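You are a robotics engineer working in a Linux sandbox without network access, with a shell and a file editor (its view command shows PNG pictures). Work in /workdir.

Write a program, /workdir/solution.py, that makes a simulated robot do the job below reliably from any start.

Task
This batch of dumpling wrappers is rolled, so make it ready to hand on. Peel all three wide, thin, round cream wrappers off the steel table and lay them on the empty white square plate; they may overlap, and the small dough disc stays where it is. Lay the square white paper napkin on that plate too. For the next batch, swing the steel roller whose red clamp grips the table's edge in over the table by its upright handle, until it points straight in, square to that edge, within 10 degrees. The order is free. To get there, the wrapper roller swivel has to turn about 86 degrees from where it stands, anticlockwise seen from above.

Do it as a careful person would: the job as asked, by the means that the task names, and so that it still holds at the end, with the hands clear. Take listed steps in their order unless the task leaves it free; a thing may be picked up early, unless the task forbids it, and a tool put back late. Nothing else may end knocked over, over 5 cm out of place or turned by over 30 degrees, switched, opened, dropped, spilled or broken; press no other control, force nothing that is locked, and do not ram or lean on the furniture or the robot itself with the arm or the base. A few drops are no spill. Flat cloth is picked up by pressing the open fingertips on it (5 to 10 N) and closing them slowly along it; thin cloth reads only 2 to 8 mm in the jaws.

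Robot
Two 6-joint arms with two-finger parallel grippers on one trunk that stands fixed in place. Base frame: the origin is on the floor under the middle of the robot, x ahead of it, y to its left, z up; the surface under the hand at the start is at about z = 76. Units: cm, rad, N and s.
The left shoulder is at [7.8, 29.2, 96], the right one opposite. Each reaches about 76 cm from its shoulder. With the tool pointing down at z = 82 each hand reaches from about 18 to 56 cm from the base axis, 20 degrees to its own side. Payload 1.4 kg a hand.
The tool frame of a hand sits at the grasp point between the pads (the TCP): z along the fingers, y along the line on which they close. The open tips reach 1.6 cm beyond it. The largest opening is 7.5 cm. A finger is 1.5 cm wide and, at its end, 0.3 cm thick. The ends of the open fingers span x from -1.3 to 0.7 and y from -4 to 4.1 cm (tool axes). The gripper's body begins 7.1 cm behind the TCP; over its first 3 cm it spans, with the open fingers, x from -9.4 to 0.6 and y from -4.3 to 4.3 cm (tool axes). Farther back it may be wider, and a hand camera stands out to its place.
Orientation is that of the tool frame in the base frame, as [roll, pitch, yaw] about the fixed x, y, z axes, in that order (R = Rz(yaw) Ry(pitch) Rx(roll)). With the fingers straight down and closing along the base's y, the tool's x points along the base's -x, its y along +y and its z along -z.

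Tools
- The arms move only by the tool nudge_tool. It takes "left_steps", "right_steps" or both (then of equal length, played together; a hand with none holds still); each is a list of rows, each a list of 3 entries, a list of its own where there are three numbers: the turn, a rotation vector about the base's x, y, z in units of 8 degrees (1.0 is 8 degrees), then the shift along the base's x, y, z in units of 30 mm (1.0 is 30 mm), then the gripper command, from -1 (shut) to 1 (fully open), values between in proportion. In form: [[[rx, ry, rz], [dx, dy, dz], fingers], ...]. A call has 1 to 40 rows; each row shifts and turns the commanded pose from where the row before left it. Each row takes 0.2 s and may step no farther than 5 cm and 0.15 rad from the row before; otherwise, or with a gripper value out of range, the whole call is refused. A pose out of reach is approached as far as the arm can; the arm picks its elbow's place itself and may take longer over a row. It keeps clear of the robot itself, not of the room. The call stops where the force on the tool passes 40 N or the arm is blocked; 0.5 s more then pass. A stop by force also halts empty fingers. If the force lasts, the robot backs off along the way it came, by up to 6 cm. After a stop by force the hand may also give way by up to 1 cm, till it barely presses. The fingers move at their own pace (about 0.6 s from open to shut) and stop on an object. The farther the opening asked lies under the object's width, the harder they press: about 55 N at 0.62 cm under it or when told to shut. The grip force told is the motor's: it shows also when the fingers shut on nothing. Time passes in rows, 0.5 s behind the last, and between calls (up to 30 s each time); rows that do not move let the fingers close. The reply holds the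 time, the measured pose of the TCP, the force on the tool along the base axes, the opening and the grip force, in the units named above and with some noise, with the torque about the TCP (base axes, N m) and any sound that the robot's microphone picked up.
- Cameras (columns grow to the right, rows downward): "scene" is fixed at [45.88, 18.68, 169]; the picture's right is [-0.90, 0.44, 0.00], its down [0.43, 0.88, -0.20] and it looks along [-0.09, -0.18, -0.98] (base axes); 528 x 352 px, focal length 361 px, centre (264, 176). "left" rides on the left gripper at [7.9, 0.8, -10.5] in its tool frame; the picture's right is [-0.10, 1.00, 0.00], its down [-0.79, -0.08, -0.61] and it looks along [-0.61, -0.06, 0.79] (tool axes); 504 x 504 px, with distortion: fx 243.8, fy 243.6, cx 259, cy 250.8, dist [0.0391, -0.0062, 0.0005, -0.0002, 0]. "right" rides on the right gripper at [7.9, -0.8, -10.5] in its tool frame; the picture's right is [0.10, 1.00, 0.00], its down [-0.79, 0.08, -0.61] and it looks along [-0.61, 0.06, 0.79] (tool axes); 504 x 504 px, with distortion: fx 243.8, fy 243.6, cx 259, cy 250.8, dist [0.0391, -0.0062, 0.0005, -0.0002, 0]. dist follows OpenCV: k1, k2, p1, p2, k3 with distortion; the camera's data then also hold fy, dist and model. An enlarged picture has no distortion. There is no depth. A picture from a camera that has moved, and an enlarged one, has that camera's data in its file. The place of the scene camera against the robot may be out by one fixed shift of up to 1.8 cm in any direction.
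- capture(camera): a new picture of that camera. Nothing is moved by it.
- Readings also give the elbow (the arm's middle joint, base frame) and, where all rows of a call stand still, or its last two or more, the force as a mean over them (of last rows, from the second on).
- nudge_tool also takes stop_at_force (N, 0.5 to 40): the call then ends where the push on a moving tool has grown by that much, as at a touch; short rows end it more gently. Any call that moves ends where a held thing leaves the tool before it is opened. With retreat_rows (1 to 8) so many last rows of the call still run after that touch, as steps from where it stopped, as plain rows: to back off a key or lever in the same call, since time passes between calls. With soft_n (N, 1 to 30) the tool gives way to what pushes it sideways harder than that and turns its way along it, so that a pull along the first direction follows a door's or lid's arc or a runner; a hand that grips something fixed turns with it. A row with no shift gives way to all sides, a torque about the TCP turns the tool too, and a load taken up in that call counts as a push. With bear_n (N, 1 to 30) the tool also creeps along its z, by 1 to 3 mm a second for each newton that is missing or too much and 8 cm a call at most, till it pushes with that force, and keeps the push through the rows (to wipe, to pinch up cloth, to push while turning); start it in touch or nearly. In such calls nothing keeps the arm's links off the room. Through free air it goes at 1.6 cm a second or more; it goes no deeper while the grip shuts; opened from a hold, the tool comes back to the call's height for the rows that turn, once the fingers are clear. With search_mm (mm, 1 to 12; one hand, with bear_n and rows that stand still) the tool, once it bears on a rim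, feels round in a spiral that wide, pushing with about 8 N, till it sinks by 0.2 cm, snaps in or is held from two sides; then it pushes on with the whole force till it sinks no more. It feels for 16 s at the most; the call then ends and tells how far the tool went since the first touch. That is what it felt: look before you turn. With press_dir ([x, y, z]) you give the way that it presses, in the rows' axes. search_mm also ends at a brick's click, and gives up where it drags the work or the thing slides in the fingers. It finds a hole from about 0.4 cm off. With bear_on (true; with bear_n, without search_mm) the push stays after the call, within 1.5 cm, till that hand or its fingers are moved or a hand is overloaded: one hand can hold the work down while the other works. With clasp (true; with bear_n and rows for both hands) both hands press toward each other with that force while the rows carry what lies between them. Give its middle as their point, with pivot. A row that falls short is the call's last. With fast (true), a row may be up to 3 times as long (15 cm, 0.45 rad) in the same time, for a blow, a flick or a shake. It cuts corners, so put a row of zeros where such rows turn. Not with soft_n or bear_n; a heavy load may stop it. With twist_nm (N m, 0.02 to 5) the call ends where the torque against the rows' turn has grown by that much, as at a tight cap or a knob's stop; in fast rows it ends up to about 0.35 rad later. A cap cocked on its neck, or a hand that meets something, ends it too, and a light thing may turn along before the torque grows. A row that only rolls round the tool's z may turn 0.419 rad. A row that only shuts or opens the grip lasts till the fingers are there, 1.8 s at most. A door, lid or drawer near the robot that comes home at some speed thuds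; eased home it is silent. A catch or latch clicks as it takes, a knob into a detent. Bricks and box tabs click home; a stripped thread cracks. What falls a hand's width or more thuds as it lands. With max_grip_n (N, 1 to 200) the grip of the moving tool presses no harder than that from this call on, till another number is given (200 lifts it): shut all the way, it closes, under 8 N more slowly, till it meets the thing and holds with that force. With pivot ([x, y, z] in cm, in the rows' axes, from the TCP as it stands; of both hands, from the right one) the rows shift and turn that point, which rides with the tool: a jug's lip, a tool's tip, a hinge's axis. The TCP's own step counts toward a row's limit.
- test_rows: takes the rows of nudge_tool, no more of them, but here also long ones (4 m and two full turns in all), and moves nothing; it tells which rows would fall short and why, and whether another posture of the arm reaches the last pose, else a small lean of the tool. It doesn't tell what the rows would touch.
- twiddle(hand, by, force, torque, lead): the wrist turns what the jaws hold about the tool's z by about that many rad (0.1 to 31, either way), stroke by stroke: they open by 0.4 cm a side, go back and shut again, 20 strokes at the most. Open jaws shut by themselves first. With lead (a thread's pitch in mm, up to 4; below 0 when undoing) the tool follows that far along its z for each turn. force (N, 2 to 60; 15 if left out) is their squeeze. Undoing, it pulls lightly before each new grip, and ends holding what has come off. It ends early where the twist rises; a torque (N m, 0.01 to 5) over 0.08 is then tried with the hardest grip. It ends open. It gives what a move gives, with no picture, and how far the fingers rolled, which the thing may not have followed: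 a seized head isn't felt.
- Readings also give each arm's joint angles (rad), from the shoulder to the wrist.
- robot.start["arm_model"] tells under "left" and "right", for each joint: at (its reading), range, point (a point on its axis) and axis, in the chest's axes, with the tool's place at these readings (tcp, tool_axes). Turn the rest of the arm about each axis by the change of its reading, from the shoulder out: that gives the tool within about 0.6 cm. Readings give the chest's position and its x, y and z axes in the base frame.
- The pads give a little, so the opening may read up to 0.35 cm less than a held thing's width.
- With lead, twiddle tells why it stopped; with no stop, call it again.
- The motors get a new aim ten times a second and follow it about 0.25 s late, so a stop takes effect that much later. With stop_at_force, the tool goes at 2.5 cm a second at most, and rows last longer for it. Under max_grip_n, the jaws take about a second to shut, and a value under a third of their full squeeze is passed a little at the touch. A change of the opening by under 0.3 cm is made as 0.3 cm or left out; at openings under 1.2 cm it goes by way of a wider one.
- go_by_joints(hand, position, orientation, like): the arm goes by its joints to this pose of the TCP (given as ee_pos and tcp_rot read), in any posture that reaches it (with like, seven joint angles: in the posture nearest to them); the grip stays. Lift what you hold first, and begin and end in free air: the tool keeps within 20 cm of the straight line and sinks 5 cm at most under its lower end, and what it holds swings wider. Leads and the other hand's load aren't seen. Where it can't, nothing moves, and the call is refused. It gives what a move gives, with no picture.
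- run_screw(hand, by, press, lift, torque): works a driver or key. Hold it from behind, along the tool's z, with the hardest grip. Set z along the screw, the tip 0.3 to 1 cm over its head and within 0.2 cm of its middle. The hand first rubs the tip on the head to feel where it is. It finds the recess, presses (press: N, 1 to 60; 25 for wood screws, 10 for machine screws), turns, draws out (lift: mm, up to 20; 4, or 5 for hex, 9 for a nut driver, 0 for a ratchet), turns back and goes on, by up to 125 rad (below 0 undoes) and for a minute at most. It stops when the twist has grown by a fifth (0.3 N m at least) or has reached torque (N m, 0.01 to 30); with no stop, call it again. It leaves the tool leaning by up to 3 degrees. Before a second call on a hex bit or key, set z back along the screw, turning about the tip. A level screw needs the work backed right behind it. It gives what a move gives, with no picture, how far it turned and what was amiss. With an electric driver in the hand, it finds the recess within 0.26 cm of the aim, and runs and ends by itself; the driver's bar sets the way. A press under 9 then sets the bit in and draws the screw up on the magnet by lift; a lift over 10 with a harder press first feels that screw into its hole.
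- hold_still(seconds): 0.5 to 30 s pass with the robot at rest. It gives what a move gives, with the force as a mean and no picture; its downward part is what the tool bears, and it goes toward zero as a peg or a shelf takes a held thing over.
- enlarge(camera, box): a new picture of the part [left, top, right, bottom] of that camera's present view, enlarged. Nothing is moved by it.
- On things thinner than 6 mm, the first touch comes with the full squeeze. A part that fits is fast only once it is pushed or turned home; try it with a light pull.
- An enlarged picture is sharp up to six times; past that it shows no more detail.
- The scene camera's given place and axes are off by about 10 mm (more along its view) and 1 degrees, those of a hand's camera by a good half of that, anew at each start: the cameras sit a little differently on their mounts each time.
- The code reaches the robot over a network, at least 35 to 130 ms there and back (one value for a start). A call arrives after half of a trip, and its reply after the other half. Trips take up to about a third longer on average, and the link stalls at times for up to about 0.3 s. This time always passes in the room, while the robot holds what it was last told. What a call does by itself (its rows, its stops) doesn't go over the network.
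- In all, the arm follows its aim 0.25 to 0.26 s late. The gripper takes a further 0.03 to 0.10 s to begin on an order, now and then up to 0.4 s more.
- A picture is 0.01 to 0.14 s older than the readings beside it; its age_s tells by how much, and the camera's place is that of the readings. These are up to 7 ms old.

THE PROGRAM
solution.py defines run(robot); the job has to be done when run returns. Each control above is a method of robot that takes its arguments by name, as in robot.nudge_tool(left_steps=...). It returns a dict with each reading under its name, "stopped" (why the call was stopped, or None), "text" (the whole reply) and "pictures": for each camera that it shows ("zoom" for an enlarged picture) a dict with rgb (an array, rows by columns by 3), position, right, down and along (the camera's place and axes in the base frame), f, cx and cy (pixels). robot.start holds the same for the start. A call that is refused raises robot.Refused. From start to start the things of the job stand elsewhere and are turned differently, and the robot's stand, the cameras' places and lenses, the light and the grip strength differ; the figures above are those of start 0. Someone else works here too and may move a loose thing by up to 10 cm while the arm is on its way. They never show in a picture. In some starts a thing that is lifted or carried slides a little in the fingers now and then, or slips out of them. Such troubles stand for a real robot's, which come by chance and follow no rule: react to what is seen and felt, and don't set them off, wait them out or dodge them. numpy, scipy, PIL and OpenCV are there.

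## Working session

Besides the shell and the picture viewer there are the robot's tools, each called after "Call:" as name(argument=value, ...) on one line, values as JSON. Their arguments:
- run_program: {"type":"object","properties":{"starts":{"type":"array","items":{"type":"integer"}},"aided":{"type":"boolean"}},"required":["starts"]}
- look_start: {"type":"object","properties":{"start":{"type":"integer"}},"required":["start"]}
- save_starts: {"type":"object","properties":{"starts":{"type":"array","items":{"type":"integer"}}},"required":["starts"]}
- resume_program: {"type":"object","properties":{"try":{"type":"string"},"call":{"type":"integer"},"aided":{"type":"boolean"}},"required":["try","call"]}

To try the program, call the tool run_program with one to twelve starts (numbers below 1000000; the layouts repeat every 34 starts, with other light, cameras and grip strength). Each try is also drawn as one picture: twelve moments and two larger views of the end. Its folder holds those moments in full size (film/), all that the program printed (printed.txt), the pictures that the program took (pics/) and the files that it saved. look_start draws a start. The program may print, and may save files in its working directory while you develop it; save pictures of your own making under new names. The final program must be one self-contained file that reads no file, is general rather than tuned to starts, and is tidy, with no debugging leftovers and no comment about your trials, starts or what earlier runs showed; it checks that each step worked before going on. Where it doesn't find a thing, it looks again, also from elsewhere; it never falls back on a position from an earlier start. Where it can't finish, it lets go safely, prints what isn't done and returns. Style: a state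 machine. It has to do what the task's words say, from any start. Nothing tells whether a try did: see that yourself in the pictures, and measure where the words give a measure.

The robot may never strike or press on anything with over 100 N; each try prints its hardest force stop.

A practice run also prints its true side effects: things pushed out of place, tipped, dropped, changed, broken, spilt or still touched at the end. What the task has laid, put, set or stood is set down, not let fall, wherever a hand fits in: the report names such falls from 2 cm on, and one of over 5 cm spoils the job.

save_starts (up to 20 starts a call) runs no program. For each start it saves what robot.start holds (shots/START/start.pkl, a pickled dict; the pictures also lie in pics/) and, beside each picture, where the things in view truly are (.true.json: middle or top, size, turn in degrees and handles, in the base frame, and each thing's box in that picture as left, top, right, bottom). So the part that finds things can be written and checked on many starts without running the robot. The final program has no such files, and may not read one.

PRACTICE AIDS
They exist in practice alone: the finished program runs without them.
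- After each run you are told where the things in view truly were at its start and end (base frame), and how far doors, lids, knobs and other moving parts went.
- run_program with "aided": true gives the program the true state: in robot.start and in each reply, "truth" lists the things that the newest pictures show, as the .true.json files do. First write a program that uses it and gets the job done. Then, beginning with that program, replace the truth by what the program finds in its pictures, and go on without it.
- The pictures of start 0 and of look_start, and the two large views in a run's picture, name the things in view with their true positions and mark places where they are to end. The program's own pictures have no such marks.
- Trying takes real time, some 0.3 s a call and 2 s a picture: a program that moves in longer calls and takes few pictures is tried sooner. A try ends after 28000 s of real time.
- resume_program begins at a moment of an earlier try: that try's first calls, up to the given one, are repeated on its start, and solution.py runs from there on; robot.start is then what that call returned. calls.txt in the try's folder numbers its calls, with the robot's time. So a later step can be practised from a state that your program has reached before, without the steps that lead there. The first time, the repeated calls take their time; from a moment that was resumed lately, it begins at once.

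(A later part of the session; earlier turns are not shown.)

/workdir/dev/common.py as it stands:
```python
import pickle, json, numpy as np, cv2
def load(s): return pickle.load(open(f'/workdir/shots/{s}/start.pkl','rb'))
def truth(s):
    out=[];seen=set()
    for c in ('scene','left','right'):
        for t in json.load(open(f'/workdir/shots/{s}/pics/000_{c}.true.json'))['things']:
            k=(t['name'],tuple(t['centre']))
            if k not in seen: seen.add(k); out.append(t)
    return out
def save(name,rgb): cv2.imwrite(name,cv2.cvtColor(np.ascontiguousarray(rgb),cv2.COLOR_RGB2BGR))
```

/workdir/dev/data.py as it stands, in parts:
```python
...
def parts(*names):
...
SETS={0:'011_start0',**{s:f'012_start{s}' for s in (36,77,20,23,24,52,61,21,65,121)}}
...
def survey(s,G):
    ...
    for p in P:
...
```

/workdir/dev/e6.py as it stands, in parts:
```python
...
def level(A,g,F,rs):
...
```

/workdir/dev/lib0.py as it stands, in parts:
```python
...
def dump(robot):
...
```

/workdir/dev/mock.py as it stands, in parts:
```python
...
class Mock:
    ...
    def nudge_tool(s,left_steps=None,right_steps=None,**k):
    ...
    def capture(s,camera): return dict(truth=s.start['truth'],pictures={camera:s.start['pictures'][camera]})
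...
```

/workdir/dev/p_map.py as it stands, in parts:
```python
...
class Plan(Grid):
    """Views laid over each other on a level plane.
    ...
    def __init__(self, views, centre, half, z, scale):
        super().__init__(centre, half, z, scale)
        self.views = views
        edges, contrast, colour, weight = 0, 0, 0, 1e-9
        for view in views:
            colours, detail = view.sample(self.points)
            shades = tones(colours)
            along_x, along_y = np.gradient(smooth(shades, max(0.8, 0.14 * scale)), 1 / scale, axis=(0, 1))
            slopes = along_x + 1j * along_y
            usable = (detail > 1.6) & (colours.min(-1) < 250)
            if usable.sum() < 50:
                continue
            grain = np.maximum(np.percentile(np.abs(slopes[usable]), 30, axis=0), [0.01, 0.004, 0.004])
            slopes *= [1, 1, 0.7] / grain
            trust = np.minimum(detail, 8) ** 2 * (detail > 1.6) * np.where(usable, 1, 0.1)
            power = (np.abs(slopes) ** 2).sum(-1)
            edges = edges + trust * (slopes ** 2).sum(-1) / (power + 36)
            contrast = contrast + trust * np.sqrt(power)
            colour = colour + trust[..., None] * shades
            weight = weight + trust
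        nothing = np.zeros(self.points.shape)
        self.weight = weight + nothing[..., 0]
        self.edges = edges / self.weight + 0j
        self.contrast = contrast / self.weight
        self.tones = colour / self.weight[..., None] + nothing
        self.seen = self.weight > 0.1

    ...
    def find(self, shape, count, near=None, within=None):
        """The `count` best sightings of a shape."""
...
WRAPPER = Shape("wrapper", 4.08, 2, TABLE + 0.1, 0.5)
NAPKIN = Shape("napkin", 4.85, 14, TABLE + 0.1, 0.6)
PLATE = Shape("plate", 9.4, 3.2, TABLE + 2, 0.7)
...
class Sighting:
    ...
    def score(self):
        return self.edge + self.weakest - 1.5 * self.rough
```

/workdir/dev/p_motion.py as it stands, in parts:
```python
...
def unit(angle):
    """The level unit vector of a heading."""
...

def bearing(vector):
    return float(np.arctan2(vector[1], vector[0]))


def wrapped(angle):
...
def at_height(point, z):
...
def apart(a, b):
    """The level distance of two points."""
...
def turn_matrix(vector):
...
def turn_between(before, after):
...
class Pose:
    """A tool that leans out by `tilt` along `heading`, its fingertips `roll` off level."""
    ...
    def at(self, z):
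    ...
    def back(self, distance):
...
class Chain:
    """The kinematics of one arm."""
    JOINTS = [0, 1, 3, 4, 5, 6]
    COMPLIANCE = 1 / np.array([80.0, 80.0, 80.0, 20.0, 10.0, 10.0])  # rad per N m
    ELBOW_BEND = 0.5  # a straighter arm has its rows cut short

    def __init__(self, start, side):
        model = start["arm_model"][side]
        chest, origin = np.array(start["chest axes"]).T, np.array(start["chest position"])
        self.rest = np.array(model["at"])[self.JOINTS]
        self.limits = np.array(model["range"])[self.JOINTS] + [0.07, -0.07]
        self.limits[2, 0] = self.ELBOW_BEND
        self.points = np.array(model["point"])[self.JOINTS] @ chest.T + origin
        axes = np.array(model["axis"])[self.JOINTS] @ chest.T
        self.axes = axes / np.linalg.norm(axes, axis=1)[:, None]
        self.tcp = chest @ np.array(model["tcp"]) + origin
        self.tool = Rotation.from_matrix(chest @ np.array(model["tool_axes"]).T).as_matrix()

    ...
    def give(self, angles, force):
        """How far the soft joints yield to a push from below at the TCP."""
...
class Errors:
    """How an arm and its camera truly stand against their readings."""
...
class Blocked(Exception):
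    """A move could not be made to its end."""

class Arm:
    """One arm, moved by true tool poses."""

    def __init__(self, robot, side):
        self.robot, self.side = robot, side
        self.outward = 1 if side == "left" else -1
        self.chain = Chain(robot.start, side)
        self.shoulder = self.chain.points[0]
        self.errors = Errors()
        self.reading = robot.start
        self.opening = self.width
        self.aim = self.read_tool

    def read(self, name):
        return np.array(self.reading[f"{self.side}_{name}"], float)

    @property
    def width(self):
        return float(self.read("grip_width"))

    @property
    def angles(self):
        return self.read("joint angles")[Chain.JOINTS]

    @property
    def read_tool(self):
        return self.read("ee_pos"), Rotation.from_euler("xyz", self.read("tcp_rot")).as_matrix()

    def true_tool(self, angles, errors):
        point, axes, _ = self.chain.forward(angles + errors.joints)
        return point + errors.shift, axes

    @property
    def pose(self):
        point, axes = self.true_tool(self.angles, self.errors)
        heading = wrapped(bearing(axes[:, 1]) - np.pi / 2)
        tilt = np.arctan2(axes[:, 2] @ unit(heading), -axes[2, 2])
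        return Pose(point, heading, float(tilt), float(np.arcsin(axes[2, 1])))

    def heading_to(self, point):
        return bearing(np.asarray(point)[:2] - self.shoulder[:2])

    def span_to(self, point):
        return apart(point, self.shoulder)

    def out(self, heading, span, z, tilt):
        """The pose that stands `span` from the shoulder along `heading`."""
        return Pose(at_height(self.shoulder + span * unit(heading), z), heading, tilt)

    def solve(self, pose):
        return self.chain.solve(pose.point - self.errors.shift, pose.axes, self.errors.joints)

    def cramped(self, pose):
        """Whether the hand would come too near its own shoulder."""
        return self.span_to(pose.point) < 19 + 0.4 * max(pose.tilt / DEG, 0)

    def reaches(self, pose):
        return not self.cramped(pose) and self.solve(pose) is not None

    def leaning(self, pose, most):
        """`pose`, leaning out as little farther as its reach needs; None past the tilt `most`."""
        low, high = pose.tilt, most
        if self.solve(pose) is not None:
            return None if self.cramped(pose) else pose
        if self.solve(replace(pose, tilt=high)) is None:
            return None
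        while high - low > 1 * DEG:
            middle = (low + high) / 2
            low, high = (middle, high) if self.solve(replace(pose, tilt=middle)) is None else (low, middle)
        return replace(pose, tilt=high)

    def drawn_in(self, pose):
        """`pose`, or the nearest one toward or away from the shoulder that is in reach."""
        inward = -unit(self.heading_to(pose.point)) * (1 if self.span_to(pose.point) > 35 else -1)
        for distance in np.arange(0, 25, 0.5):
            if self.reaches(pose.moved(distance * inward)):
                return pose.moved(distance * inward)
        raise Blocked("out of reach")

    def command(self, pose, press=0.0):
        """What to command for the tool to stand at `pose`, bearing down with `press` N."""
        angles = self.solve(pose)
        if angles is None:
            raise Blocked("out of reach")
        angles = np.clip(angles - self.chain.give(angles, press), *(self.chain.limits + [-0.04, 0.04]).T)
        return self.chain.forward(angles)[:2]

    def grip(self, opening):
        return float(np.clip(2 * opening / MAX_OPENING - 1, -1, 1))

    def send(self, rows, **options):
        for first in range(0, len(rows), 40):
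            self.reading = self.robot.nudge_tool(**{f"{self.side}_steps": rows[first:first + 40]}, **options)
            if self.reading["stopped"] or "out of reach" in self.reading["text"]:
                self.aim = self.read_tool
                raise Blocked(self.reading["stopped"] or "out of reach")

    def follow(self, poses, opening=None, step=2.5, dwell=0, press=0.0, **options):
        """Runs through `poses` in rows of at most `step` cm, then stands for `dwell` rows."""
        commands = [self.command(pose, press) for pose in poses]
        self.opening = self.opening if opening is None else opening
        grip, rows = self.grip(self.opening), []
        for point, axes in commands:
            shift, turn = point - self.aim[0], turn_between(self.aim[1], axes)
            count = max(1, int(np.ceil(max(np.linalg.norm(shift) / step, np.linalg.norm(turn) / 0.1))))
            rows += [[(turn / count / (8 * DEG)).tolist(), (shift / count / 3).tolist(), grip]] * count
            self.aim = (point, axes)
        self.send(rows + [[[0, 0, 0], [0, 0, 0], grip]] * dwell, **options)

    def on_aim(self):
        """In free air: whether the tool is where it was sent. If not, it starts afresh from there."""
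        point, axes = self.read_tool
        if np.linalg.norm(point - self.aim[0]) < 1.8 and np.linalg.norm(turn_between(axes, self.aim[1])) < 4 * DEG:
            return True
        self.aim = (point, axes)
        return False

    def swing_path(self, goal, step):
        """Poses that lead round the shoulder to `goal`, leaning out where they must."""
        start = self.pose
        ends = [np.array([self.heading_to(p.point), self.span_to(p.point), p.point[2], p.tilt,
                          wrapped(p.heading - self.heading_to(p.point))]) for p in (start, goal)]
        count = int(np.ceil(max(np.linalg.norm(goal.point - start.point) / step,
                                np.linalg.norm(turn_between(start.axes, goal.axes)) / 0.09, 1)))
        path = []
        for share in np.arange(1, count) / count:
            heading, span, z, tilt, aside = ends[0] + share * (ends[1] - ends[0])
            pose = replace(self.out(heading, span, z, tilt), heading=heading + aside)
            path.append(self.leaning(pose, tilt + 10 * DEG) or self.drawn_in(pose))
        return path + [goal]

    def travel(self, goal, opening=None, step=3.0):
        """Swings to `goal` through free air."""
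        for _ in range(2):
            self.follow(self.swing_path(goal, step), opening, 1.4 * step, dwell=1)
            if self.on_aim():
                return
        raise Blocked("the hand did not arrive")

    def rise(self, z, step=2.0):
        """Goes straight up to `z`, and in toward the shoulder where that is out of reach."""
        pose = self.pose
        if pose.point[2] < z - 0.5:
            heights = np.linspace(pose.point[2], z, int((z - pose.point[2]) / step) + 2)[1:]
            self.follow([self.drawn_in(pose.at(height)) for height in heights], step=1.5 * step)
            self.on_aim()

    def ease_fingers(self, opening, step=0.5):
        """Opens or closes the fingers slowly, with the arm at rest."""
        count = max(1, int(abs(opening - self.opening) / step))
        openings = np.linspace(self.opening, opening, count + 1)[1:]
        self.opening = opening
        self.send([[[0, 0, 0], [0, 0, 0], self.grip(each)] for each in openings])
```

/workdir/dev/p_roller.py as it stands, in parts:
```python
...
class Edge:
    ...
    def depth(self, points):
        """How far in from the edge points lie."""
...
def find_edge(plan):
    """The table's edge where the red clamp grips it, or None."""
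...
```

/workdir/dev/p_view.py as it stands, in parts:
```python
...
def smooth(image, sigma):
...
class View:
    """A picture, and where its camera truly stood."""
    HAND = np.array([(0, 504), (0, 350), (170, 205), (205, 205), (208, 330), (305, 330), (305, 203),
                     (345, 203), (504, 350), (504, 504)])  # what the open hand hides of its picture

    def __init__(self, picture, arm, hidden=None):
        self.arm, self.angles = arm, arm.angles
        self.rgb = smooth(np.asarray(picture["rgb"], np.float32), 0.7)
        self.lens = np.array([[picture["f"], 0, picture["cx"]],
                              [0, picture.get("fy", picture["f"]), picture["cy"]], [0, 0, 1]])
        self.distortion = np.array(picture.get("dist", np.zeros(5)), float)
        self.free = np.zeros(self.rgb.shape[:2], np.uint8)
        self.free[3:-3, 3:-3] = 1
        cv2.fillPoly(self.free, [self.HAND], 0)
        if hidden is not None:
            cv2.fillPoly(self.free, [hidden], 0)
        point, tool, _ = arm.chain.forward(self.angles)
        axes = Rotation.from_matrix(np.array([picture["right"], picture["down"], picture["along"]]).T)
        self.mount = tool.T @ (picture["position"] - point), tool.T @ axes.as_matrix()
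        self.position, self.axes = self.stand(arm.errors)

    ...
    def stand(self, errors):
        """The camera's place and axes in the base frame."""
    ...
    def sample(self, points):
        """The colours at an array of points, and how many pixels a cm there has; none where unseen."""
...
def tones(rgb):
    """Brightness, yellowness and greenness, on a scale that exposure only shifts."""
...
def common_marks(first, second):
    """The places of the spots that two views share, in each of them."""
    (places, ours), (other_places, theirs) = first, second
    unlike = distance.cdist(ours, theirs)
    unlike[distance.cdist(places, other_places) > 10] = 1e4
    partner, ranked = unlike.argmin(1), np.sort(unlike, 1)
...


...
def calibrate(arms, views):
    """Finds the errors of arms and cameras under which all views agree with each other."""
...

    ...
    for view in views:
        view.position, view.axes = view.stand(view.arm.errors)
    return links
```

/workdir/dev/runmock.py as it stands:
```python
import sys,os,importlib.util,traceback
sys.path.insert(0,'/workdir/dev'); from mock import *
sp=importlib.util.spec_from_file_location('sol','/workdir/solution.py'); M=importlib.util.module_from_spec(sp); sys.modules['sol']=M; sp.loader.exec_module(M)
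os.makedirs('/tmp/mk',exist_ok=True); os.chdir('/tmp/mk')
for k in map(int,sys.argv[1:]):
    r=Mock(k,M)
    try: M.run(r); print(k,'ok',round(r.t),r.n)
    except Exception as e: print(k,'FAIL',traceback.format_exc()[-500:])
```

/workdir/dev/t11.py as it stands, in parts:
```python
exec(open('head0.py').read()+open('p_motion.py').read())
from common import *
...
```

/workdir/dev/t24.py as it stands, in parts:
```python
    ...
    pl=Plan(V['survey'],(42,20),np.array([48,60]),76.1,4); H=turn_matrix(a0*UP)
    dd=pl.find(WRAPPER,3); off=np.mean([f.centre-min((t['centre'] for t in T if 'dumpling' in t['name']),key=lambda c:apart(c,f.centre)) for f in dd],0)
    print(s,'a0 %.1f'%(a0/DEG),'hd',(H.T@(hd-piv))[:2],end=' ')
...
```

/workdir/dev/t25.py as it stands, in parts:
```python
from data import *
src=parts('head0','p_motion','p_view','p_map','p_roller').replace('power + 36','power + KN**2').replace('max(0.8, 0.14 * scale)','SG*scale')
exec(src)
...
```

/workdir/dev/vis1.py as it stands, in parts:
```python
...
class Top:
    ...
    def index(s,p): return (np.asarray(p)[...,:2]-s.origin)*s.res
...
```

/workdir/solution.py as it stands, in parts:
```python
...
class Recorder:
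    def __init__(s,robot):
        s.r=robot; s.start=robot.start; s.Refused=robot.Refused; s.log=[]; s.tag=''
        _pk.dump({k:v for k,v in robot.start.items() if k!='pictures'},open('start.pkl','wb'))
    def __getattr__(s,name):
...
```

```bash
cd /workdir/dev; sed -i 's/power + 36/power + 14/; s/max(0.8, 0.14 \* scale)/1.2/; s/return self.edge + self.weakest - 1.5 \* self.rough/return self.edge \/ 2 + self.weakest - 3 * self.rough/' p_map.py
cat > t26.py <<'E'
from data import *
exec(parts('head0','p_motion','p_view','p_map','p_roller'))
np.set_printoptions(precision=2,suppress=True,linewidth=220)
R={}
def add(k,v): R.setdefault(k,[]).append(v)
for s in SETS:
    arms,V,T=survey(s,globals())
    pl=Plan(V['survey'],(45,10),np.array([45,75]),76.1,4); e=find_edge(pl); pp=Plan(V['survey'],(45,10),np.array([45,75]),78,4)
    for tag,key,sh in (('wrapper','dumpling',WRAPPER),('napkin','napkin',NAPKIN),('plate','plate',PLATE)):
        cs=[np.array(t['centre']) for t in T if key in t['name']]
        for kind,plans in (('survey',[pp if sh is PLATE else pl]),('close',[Plan([v],v.arm.true_tool(v.angles,v.arm.errors)[0],22,sh.z,4) for v in V.get(tag,[])])):
            for p in plans:
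                for f in p.find(sh,20):
                    if e.depth(f.centre)<3 or f.seen<0.7: continue
                    d=min(apart(f.centre,c) for c in cs)
                    if d<1.8: add((tag,kind,'T'),(f.score,f.edge,f.yellow))
                    elif d>5: add((tag,kind,'F'),(f.score,f.edge,f.yellow))
for k,v in sorted(R.items()):
    v=np.array(v)
    if k[2]=='T': print(k,len(v),'low',np.sort(v[:,0])[:6],'edge',v[:,1].min().round(2),'yellow',v[:,2].min().round(3))
    else: print(k,len(v),'high',v[np.argsort(-v[:,0])[:3]].tolist().__repr__()[:0],v[np.argsort(-v[:,0])[:3]].ravel(),'edge',v[:,1].max().round(2))
E
python3 t26.py; ls ../runs/008_start12/pics/*.png | head -50 | wc -l; python3 mont.py 6 250 $(ls ../runs/008_start12/pics/*left.png | sed -n '8,19p') $(ls ../runs/008_start2/pics/*left.png | sed -n '14,25p')
```

```text
('napkin', 'close', 'F') 74 high  [-0.17  0.28 -0.   -0.19  0.25  0.   -0.4   0.27 -0.  ] edge 0.46
('napkin', 'close', 'T') 11 low [0.13 0.18 0.22 0.24 0.29 0.3 ] edge 0.36 yellow -0.02
('napkin', 'survey', 'F') 196 high  [-0.04  0.45  0.   -0.08  0.43 -0.   -0.1   0.41 -0.  ] edge 0.75
('napkin', 'survey', 'T') 11 low [0.31 0.32 0.39 0.41 0.43 0.44] edge 0.45 yellow -0.023
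('plate', 'close', 'F') 7 high  [-1.15  0.37 -0.   -1.24  0.24  0.   -1.31  0.3  -0.  ] edge 0.37
('plate', 'close', 'T') 11 low [0.46 0.78 0.81 0.82 0.83 0.91] edge 0.84 yellow -0.07
('plate', 'survey', 'F') 133 high  [-0.28  0.29 -0.   -0.32  0.25 -0.   -0.32  0.27  0.  ] edge 0.44
('plate', 'survey', 'T') 11 low [0.81 0.87 0.91 0.92 0.94 0.96] edge 0.85 yellow -0.06
('wrapper', 'close', 'F') 295 high  [ 0.18  0.34 -0.01  0.01  0.39 -0.01 -0.    0.33 -0.  ] edge 0.55
('wrapper', 'close', 'T') 46 low [0.5  0.59 0.6  0.64 0.68 0.69] edge 0.91 yellow 0.046
('wrapper', 'survey', 'F') 147 high  [-0.01  0.33 -0.01 -0.14  0.42  0.   -0.15  0.3  -0.01] edge 0.57
('wrapper', 'survey', 'T') 33 low [0.72 0.74 0.76 0.77 0.78 0.79] edge 0.88 yellow 0.051
28
```

View /workdir/dev/v.png

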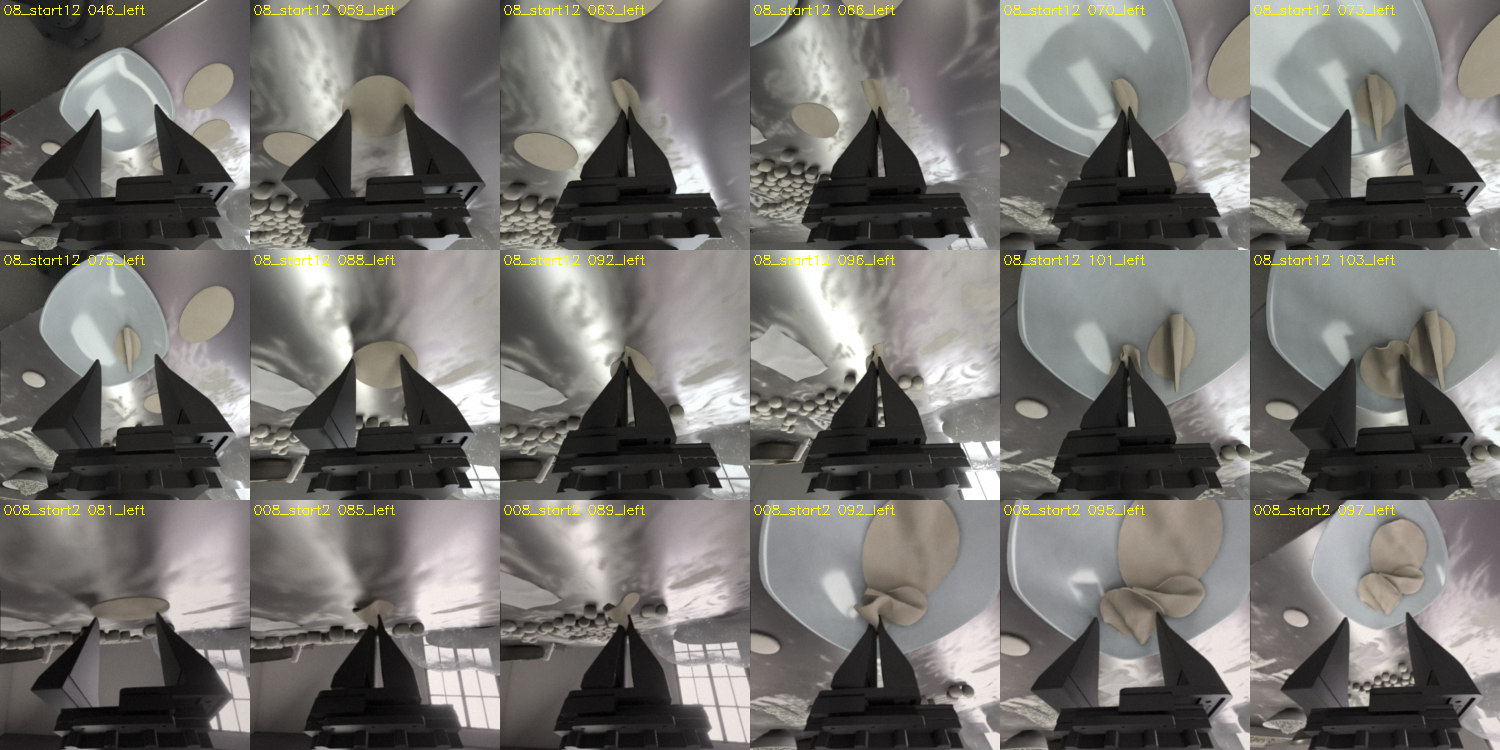

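```bash
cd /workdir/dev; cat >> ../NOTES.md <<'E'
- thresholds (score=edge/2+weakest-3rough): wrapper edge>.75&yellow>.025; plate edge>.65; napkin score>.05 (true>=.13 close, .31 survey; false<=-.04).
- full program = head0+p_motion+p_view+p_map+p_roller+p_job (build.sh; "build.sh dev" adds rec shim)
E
python3 - <<'E'
s=open('p_motion.py').read()
s=s.replace("""    ELBOW_BEND = 0.5  # a straighter arm has its rows cut short
""","""    LEAST_BEND = 0.5  # a straighter elbow has its rows cut short
""").replace("self.limits[2, 0] = self.ELBOW_BEND","self.limits[2, 0] = self.LEAST_BEND")
i=s.index('class Arm:')
s=s[:i]+'''class Arm:
    """One arm, moved by true tool poses."""
    EASY_BEND = 0.85      # the tool rather leans out than straighten the elbow beyond this,
    EASY_TILT = 36 * DEG  # but only so far

    def __init__(self, robot, side):
        self.robot, self.side = robot, side
        self.outward = 1 if side == "left" else -1
        self.chain = Chain(robot.start, side)
        self.shoulder = self.chain.points[0]
        self.errors = Errors()
        self.level_roll = 0.0
        self.reading = robot.start
        self.opening = self.width
        self.aim = self.angles

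    def read(self, name):
        return np.array(self.reading[f"{self.side}_{name}"], float)

    @property
    def width(self):
        return float(self.read("grip_width"))

    @property
    def angles(self):
        return self.read("joint angles")[Chain.JOINTS]

    def true_tool(self, angles, errors):
        point, axes, _ = self.chain.forward(angles + errors.joints)
        return point + errors.shift, axes

    @property
    def pose(self):
        point, axes = self.true_tool(self.angles, self.errors)
        heading = wrapped(bearing(axes[:, 1]) - np.pi / 2)
        tilt = np.arctan2(axes[:, 2] @ unit(heading), -axes[2, 2])
        return Pose(point, heading, float(tilt), float(np.arcsin(axes[2, 1])))

    def heading_to(self, point):
        return bearing(np.asarray(point)[:2] - self.shoulder[:2])

    def span_to(self, point):
        return apart(point, self.shoulder)

    def out(self, heading, span, z, tilt):
        """The pose that stands `span` from the shoulder along `heading`."""
        return Pose(at_height(self.shoulder + span * unit(heading), z), heading, tilt)

    def over(self, point, z):
        """The upright pose over a point."""
        return Pose(at_height(point, z), self.heading_to(point), 2 * DEG, self.level_roll)

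    def solve(self, pose):
        return self.chain.solve(pose.point - self.errors.shift, pose.axes, self.errors.joints)

    def cramped(self, pose):
        """Whether the hand would come too near its own shoulder."""
        return self.span_to(pose.point) < 19 + 0.4 * max(pose.tilt / DEG, 0)

    def stretches_to(self, pose):
        angles = self.solve(pose)
        return angles is not None and (angles[2] > self.EASY_BEND or pose.tilt >= self.EASY_TILT)

    def reaches(self, pose):
        return not self.cramped(pose) and self.stretches_to(pose)

    def leaning(self, pose, most=50 * DEG):
        """`pose`, leaning out as little farther as its reach needs; None past the tilt `most`."""
        low, high = pose.tilt, most
        if self.stretches_to(pose):
            return None if self.cramped(pose) else pose
        if not self.stretches_to(replace(pose, tilt=high)):
            return None
        while high - low > 1 * DEG:
            middle = (low + high) / 2
            low, high = (low, middle) if self.stretches_to(replace(pose, tilt=middle)) else (middle, high)
        return replace(pose, tilt=high)

    def drawn_in(self, pose):
        """`pose`, or the nearest one toward or away from the shoulder that is in reach."""
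        inward = -unit(self.heading_to(pose.point)) * (-1 if self.cramped(pose) else 1)
        for distance in np.arange(0, 40, 0.5):
            if self.reaches(pose.moved(distance * inward)):
                return pose.moved(distance * inward)
        raise Blocked("out of reach")

    def nearest(self, pose):
        """A pose in reach that is much like `pose`."""
        return self.leaning(pose, pose.tilt + 10 * DEG) or self.drawn_in(replace(pose, tilt=max(pose.tilt, 8 * DEG)))

    def command(self, pose, press):
        """The joint angles to aim at for the tool to stand at `pose`, bearing down with `press` N."""
        angles = self.solve(pose)
        if angles is None:
            raise Blocked("out of reach")
        return np.clip(angles - self.chain.give(angles, press), *(self.chain.limits + [-0.04, 0.04]).T)

    def send(self, rows, **options):
        for first in range(0, len(rows), 40):
            try:
                self.reading = self.robot.nudge_tool(**{f"{self.side}_steps": rows[first:first + 40]}, **options)
                trouble = self.reading["stopped"] or ("out of reach" in self.reading["text"] and "out of reach")
            except self.robot.Refused as refusal:
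                trouble = str(refusal)
            if trouble:
                self.aim = self.angles
                raise Blocked(trouble)

    def row(self, opening, turn=np.zeros(3), shift=np.zeros(3)):
        return [(turn / (8 * DEG)).tolist(), (shift / 3).tolist(), float(np.clip(2 * opening / MAX_OPENING - 1, -1, 1))]

    def follow(self, poses, opening=None, step=2.5, dwell=0, press=0.0):
        """Runs through `poses` in rows of about `step` cm, then stands for `dwell` rows.

        An elbow that is nearly straight is moved slowly, or the hand would stray from its readings.
        """
        commands = [self.command(pose, press) for pose in poses]
        self.opening = self.opening if opening is None else opening
        point, axes, _ = self.chain.forward(self.aim)
        rows = []
        for angles in commands:
            end, end_axes, _ = self.chain.forward(angles)
            count = max(np.linalg.norm(end - point) / step, np.linalg.norm(turn_between(axes, end_axes)) / 0.1,
                        20 * abs(angles[2] - self.aim[2]) / (angles[2] * self.aim[2]), 1)
            for between in np.linspace(self.aim, angles, int(np.ceil(count)) + 1)[1:]:
                end, end_axes, _ = self.chain.forward(between)
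                rows.append(self.row(self.opening, turn_between(axes, end_axes), end - point))
                point, axes = end, end_axes
            self.aim = angles
        self.send(rows + [self.row(self.opening)] * dwell)

    def on_aim(self):
        """In free air: whether the tool is where it was sent. If not, it starts afresh from there."""
        (point, axes, _), (aimed, aimed_axes, _) = self.chain.forward(self.angles), self.chain.forward(self.aim)
        if np.linalg.norm(point - aimed) < 1.8 and np.linalg.norm(turn_between(axes, aimed_axes)) < 4 * DEG:
            return True
        self.aim = self.angles
        return False

    def swing_path(self, goal):
        """Poses that lead round the shoulder to `goal`, leaning out where they must."""
        start = self.pose
        ends = [np.array([self.heading_to(p.point), self.span_to(p.point), p.point[2], p.tilt,
                          wrapped(p.heading - self.heading_to(p.point))]) for p in (start, goal)]
        count = int(np.ceil(max(np.linalg.norm(goal.point - start.point) / 5,
                                np.linalg.norm(turn_between(start.axes, goal.axes)) / 0.18, 1)))
        path = []
        for share in np.arange(1, count) / count:
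            heading, span, z, tilt, aside = ends[0] + share * (ends[1] - ends[0])
            path.append(self.nearest(replace(self.out(heading, span, z, tilt), heading=heading + aside)))
        return path + [goal]

    def travel(self, goal, opening=None, step=3.0):
        """Swings to `goal` through free air."""
        for _ in range(2):
            self.follow(self.swing_path(goal), opening, step, dwell=2)
            if self.on_aim():
                return
        raise Blocked("the hand did not arrive")

    def fly(self, goal):
        """Goes to `goal` with the hand open; where the way is long, over all that stands on the table."""
        if apart(self.pose.point, goal.point) > 24:
            self.rise(CLEAR)
            if goal.point[2] < CLEAR:
                self.travel(self.nearest(goal.at(CLEAR)), MAX_OPENING)
        self.travel(goal, MAX_OPENING)

    def rise(self, z, step=2.0):
        """Goes straight up to `z`, and in toward the shoulder where that is out of reach."""
        pose = replace(self.pose, roll=self.level_roll)
        if pose.point[2] < z - 0.5:
            heights = np.linspace(pose.point[2], z, int((z - pose.point[2]) / 2) + 2)[1:]
            self.follow([self.drawn_in(pose.at(height)) for height in heights], step=step)
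            self.on_aim()

    def park(self):
        """Leaves the table to the other arm."""
        rest = self.nearest(self.out(self.outward * 40 * DEG, 25, 100, 8 * DEG))
        if np.linalg.norm(self.pose.point - rest.point) > 3:
            self.rise(CLEAR)
            self.travel(rest, MAX_OPENING)

    def ease_fingers(self, opening, step=0.5):
        """Opens or closes the fingers slowly, with the arm at rest."""
        count = max(1, int(abs(opening - self.opening) / step))
        openings = np.linspace(self.opening, opening, count + 1)[1:]
        self.opening = opening
        self.send([self.row(each) for each in openings])

    def shut(self, force):
        self.opening = 0.0
        self.send([self.row(0.0)] * 3, max_grip_n=force)

    def find_level(self, pose, press):
        """Rocks the pressed fingertips from one to the other; the torque changes sides where they are level."""
        felt = []
        self.follow([replace(pose, roll=pose.roll + 4 * DEG)], press=press)
        for roll in pose.roll + np.arange(3, -6, -1.2) * DEG:
            self.follow([replace(pose, roll=roll)], press=press, dwell=1)
            felt.append((self.pose.roll, self.read("moment") @ unit(pose.heading)))
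            rolls, torques = np.array(felt).T
            if roll < pose.roll - 2.5 * DEG and np.ptp(torques) > 0.15:
                break
        weights = np.clip(np.diff(torques), 0, None) ** 2
        if np.ptp(torques) > 0.15 and weights.sum() > 0:
            self.level_roll = float(np.average((rolls[1:] + rolls[:-1]) / 2, weights=weights))
        self.follow([replace(pose, roll=self.level_roll + sway * DEG) for sway in (1.5, 1.5, -0.7, 0)], press=press)
        return replace(pose, roll=self.level_roll)
'''
open('p_motion.py','w').write(s)

s=open('p_view.py').read()
s=s.replace('''    HAND = np.array([(0, 504), (0, 350), (170, 205), (205, 205), (208, 330), (305, 330), (305, 203),
                     (345, 203), (504, 350), (504, 504)])  # what the open hand hides of its picture

    def __init__(self, picture, arm, hidden=None):''','''    # What the hand hides of its camera's picture.
    OPEN_HAND = [(0, 504), (0, 350), (170, 205), (205, 205), (208, 330), (305, 330), (305, 203), (345, 203),
                 (504, 350), (504, 504)]
    FULL_HAND = [(0, 504), (90, 380), (215, 230), (215, 140), (300, 140), (300, 230), (425, 380), (504, 504)]

    def __init__(self, picture, arm):''')
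s=s.replace('''        cv2.fillPoly(self.free, [self.HAND], 0)
        if hidden is not None:
            cv2.fillPoly(self.free, [hidden], 0)
''','''        cv2.fillPoly(self.free, [np.array(self.OPEN_HAND if arm.width > 4 else self.FULL_HAND)], 0)
''')
s=s.replace("view.stand(view.arm.errors)\n    return links\n","view.stand(view.arm.errors)\n")
open('p_view.py','w').write(s)
E
cat > head0.py <<'E'
"""Lays three dumpling wrappers and a napkin on the plate, and swings the roller in over the table.

The hand cameras first survey the table, and their views calibrate the arms. A state machine (`Job`)
then takes one thing at a time: it looks, acts, and looks again to check. Units: cm, rad, N.
"""
import itertools
from collections import Counter
from dataclasses import dataclass, replace

import cv2
import numpy as np
from scipy import ndimage, signal
from scipy.optimize import least_squares
from scipy.spatial.distance import cdist
from scipy.spatial.transform import Rotation

DEG = np.pi / 180
UP = np.array([0.0, 0.0, 1.0])
TABLE = 76.0
CLEAR = TABLE + 20        # at this height the hand passes over everything

MAX_OPENING = 7.5
TOUCH = TABLE + 1.65      # height of the TCP with the fingertips on a sheet
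HELD = 0.06               # shut jaws that read more than this have a sheet between them
FINGERTIPS = np.array([[0.53, -3.95, 1.6], [0.53, 3.95, 1.6]])  # of the open hand, in the tool frame

PLATE_FLOOR = 0.9         # over the table
PIVOT = (2.8, 0.8)        # the roller's swivel from its clamp: in over the table, and to the left
ROLLER_LENGTH = 27.2      # from the swivel to the handle
CAP_PLACE = (0.5, 0.4)    # the handle's top from its middle: along the roller, and to the left
HANDLE_GRIP = TABLE + 7
HANDLE_TOP = TABLE + 11.5
E
sed -i 's/distance\.cdist/cdist/g' p_view.py
cat > p_map.py <<'E'


# ---------------------------------------------------------------- finding things

@dataclass(frozen=True)
class Shape:
    """A level superellipse: 2 is the squareness of a circle."""
    name: str
    half: float
    squareness: float
    z: float
    slack: float  # how far a real outline may stray from it

    def outline(self, turn, count):
        angles = np.arange(count) * 2 * np.pi / count
        sides = np.abs([np.cos(angles), np.sin(angles)]) ** self.squareness
        radii = self.half / sides.sum(0) ** (1 / self.squareness)
        return np.c_[np.cos(angles + turn), np.sin(angles + turn)] * radii[:, None]


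WRAPPER = Shape("wrapper", 4.08, 2, TABLE + 0.1, 0.5)
NAPKIN = Shape("napkin", 4.85, 14, TABLE + 0.1, 0.6)
PLATE = Shape("plate", 9.4, 3.2, TABLE + 2, 0.7)
CAP = Shape("top of the handle", 1.25, 2, HANDLE_TOP, 0.2)


@dataclass
class Sighting:
    shape: Shape
    centre: np.ndarray
    turn: float
    seen: float     # the share of the outline that is in view
    edge: float     # how clear the outline is on the whole,
    weakest: float  # and in its worst stretch
    rough: float    # how much pattern lies inside
    yellow: float   # by how much it is yellower than its surroundings

    @property
    def score(self):
        return self.edge / 2 + self.weakest - 3 * self.rough

    @property
    def convincing(self):
        if self.shape is WRAPPER:
            return self.edge > 0.75 and self.yellow > 0.025 and self.seen > 0.7
        if self.shape is NAPKIN:
            return self.score > 0.03 and self.yellow < 0.025 and self.seen > 0.7
        return self.edge > 0.62 and self.yellow < 0.025

    def covers(self, points, margin=0.0):
        """Whether points lie within the outline, grown by `margin`."""
        local = (np.asarray(points)[..., :2] - self.centre[:2]) @ turn_matrix(self.turn * UP)[:2, :2]
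        return (np.abs(local / (self.shape.half + margin)) ** self.shape.squareness).sum(-1) < 1


def normals(outline):
    """The outward unit normals of a closed anticlockwise line, as complex numbers."""
    tangent = np.roll(outline, -1, 0) - np.roll(outline, 1, 0)
    normal = tangent[:, 1] - 1j * tangent[:, 0]
    return normal / np.abs(normal)


class Plan(Grid):
    """Views laid over each other on a level plane.

    `edges` is complex: its size (up to 1) tells how clear an edge is, and its phase is twice the
    direction across it, since the shiny steel is lighter than a thing in one view and darker in the next.
    """

    def __init__(self, views, centre, half, z, scale=4):
        super().__init__(centre, half, z, scale)
        self.weight = np.full(self.points.shape[:2], 1e-9)
        self.edges, self.contrast = np.zeros_like(self.weight, complex), np.zeros_like(self.weight)
        self.tones = np.zeros_like(self.points)
        for view in views:
            self.add(view)
        self.edges /= self.weight
        self.contrast /= self.weight
        self.tones /= self.weight[..., None]
        self.seen = self.weight > 0.1

    def add(self, view):
        colours, detail = view.sample(self.points)
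        exposed = (detail > 1.6) & (colours.min(-1) < 250)
        if exposed.sum() < 50:
            return
        shades = tones(colours)
        along_x, along_y = np.gradient(smooth(shades, 1.2), 1 / self.scale, axis=(0, 1))
        slopes = along_x + 1j * along_y
        grain = np.maximum(np.percentile(np.abs(slopes[exposed]), 30, axis=0), [0.01, 0.004, 0.004])
        slopes *= [1, 1, 0.7] / grain
        power = (np.abs(slopes) ** 2).sum(-1)
        trust = np.minimum(detail, 8) ** 2 * (detail > 1.6) * np.where(exposed, 1, 0.1)
        self.edges += trust * (slopes ** 2).sum(-1) / (power + 14)
        self.contrast += trust * np.sqrt(power)
        self.tones += trust[..., None] * shades
        self.weight += trust

    def within(self, centre, radius):
        return np.linalg.norm(self.points[..., :2] - centre[:2], axis=-1) < radius

    def match(self, outline):
        """For each cell, how well `outline` about it runs along edges."""
        reach = int(np.abs(outline).max() * self.scale) + 4
        kernel = np.zeros((2 * reach + 1,) * 2, complex)
        cells = np.round(outline * self.scale).astype(int) + reach
        np.add.at(kernel, tuple(cells.T), np.conj(normals(outline) ** 2) / len(outline))
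        kernel = ndimage.gaussian_filter(kernel, 0.2 * self.scale)
        return signal.fftconvolve(self.edges, kernel[::-1, ::-1], "same").real

    def trace(self, outline, slack):
        """The smooth closed line within `slack` of `outline` that best follows edges, and their clearness."""
        normal, count = normals(outline), len(outline)
        offsets = np.arange(-slack, slack + 0.01, 0.1)
        points = outline[:, None] + np.c_[normal.real, normal.imag][:, None] * offsets[:, None]
        clear = (self.read(self.edges, points) * np.conj(normal ** 2)[:, None]).real
        gain = clear * (1 + 0.1 * np.log1p(self.read(self.contrast, points))) - 0.1 * offsets ** 2
        bending = 6 * (offsets[:, None] - offsets) ** 2
        total, choices = np.zeros(len(offsets)), []
        for step in range(2 * count):
            choices.append((total - bending).argmax(1))
            total = (total - bending).max(1) + gain[step % count]
        path, choice = np.zeros(count, int), total.argmax()
        for step in range(2 * count - 1, count // 2 - 1, -1):
            path[step % count] = choice
            choice = choices[step][choice]
        return points[np.arange(count), path], clear[np.arange(count), path]

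    def examine(self, shape, centre, turn):
        """What is to be seen of a shape at about this place; None if it is mostly out of view."""
        model = shape.outline(turn, 72)
        line, clear = self.trace(centre[:2] + model, shape.slack)
        seen = self.read(self.seen * 1.0, line) > 0.99
        inside = centre[:2] + model * np.linspace(0.1, 0.8, 8)[:, None, None]
        inside = inside[self.read(self.seen * 1.0, inside) > 0.99]
        if seen.mean() < 0.4 or len(inside) == 0:
            return None
        normal = np.c_[normals(model).real, normals(model).imag]
        weights = np.sqrt(np.clip(clear, 0.02, None) * seen)
        rows = np.c_[normal, (normal * model).sum(1)] * weights[:, None]
        offsets = ((line - centre[:2] - model) * normal).sum(1) * weights
        shift = np.linalg.lstsq(np.vstack([rows, np.diag([0.2, 0.2, 3])]), np.r_[offsets, 0, 0, 0], rcond=None)[0][:2]
        edge = clear[seen].mean()
        stretches = ndimage.uniform_filter1d(np.where(seen, clear, edge), 14, mode="wrap")
        inner, outer = (self.read(self.tones[..., 1], line + side * normal) for side in (-0.7, 0.7))
        return Sighting(shape, at_height(centre[:2] + shift, self.z), turn, seen.mean(), edge, stretches.min(),
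                        np.abs(self.read(self.edges, inside)).mean(), np.median((inner - outer)[seen]))

    def find(self, shape, where):
        """The convincing sightings of a shape with their middles in the mask `where`, the best first."""
        turns = [0.0] if shape.squareness == 2 else np.arange(0, 90, 6) * DEG
        matches = np.array([self.match(shape.outline(turn, 240)) for turn in turns])
        best = matches.max(0)
        peaks = (best == ndimage.maximum_filter(best, int(shape.half * self.scale))) & (best > 0.05) & where
        cells = np.argwhere(peaks)[np.argsort(-best[peaks])[:50]]
        sightings = [self.examine(shape, self.points[i, j], turns[matches[:, i, j].argmax()]) for i, j in cells]
        kept = []
        for each in sorted((each for each in sightings if each and each.convincing), key=lambda each: -each.score):
            if all(apart(each.centre, other.centre) > shape.half for other in kept):
                kept.append(each)
        return kept

    def patches(self, mask, least):
        """The middles of the parts of a mask that have at least `least` cm², the largest first."""
        labels, count = ndimage.label(ndimage.binary_opening(mask, iterations=2))
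        areas = np.bincount(labels.ravel(), minlength=count + 1)[1:] / self.scale ** 2
        return [self.points[labels == index + 1].mean(0) for index in np.argsort(-areas) if areas[index] >= least]

    def cream_on_table(self, plate):
        """Where wrapper dough lies beside the plate, in whatever shape."""
        yellow = smooth(self.tones[..., 1], 1.0)
        table = ndimage.binary_erosion(self.seen, iterations=3) & ~plate.covers(self.points, 1.5)
        steel = table
        for _ in range(3):
            ground = smooth(yellow * steel, 4 * self.scale) / (smooth(steel * 1.0, 4 * self.scale) + 1e-6)
            steel = table & (yellow < ground + 0.015)
        return table & (yellow > ground + 0.035)

    def cream_on_plate(self, plate):
        """Where wrapper dough lies on the plate."""
        yellow = smooth(self.tones[..., 1], 1.0)
        dish = ndimage.binary_erosion(self.seen, iterations=3) & plate.covers(self.points, -1.0)
        return dish & (yellow > np.percentile(yellow[dish], 15) + 0.06) if dish.any() else dish
E
cat > p_roller.py <<'E'


@dataclass
class Edge:
    """The table's near edge: the point of it that the roller's clamp grips, and the heading straight in."""
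    point: np.ndarray
    inward: float

    @property
    def pivot(self):
        return at_height(self.point + ahead_and_left(PIVOT, self.inward), TABLE + 2)

    def depth(self, points):
        """How far in from the edge points lie."""
        return (np.asarray(points)[..., :2] - self.point[:2]) @ unit(self.inward)[:2]

    def handle(self, heading):
        """Where the roller's handle is gripped when the roller points along `heading`."""
        return at_height(self.pivot + ROLLER_LENGTH * unit(heading), HANDLE_GRIP)


def best_strip(plan, point, headings, asides, along, across):
    """Of the strips that run past `point`, the one with the clearest edges along it.

    Gives that clearness, the strip's heading and its point beside `point`.
    """
    forward = np.exp(1j * headings)[:, None, None, None]
    spots = complex(*point[:2]) + forward * (along[:, None] + 1j * (asides[:, None, None] + across))
    edges = plan.read(plan.edges, np.stack([spots.real, spots.imag], -1))
    clearness = (edges * np.conj((1j * forward) ** 2)).real.mean((2, 3))
    i, j = np.unravel_index(clearness.argmax(), clearness.shape)
    return clearness[i, j], headings[i], point + asides[j] * unit(headings[i] + np.pi / 2)


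def find_edge(plan):
    """The table's edge, as the long straight line under a red patch; or None."""
    red = plan.tones[..., 1] / 2 - plan.tones[..., 2]
    red = smooth(np.where(plan.weight > 10, red - np.median(red[plan.seen]), 0), 0.8 * plan.scale)
    for _ in range(3):
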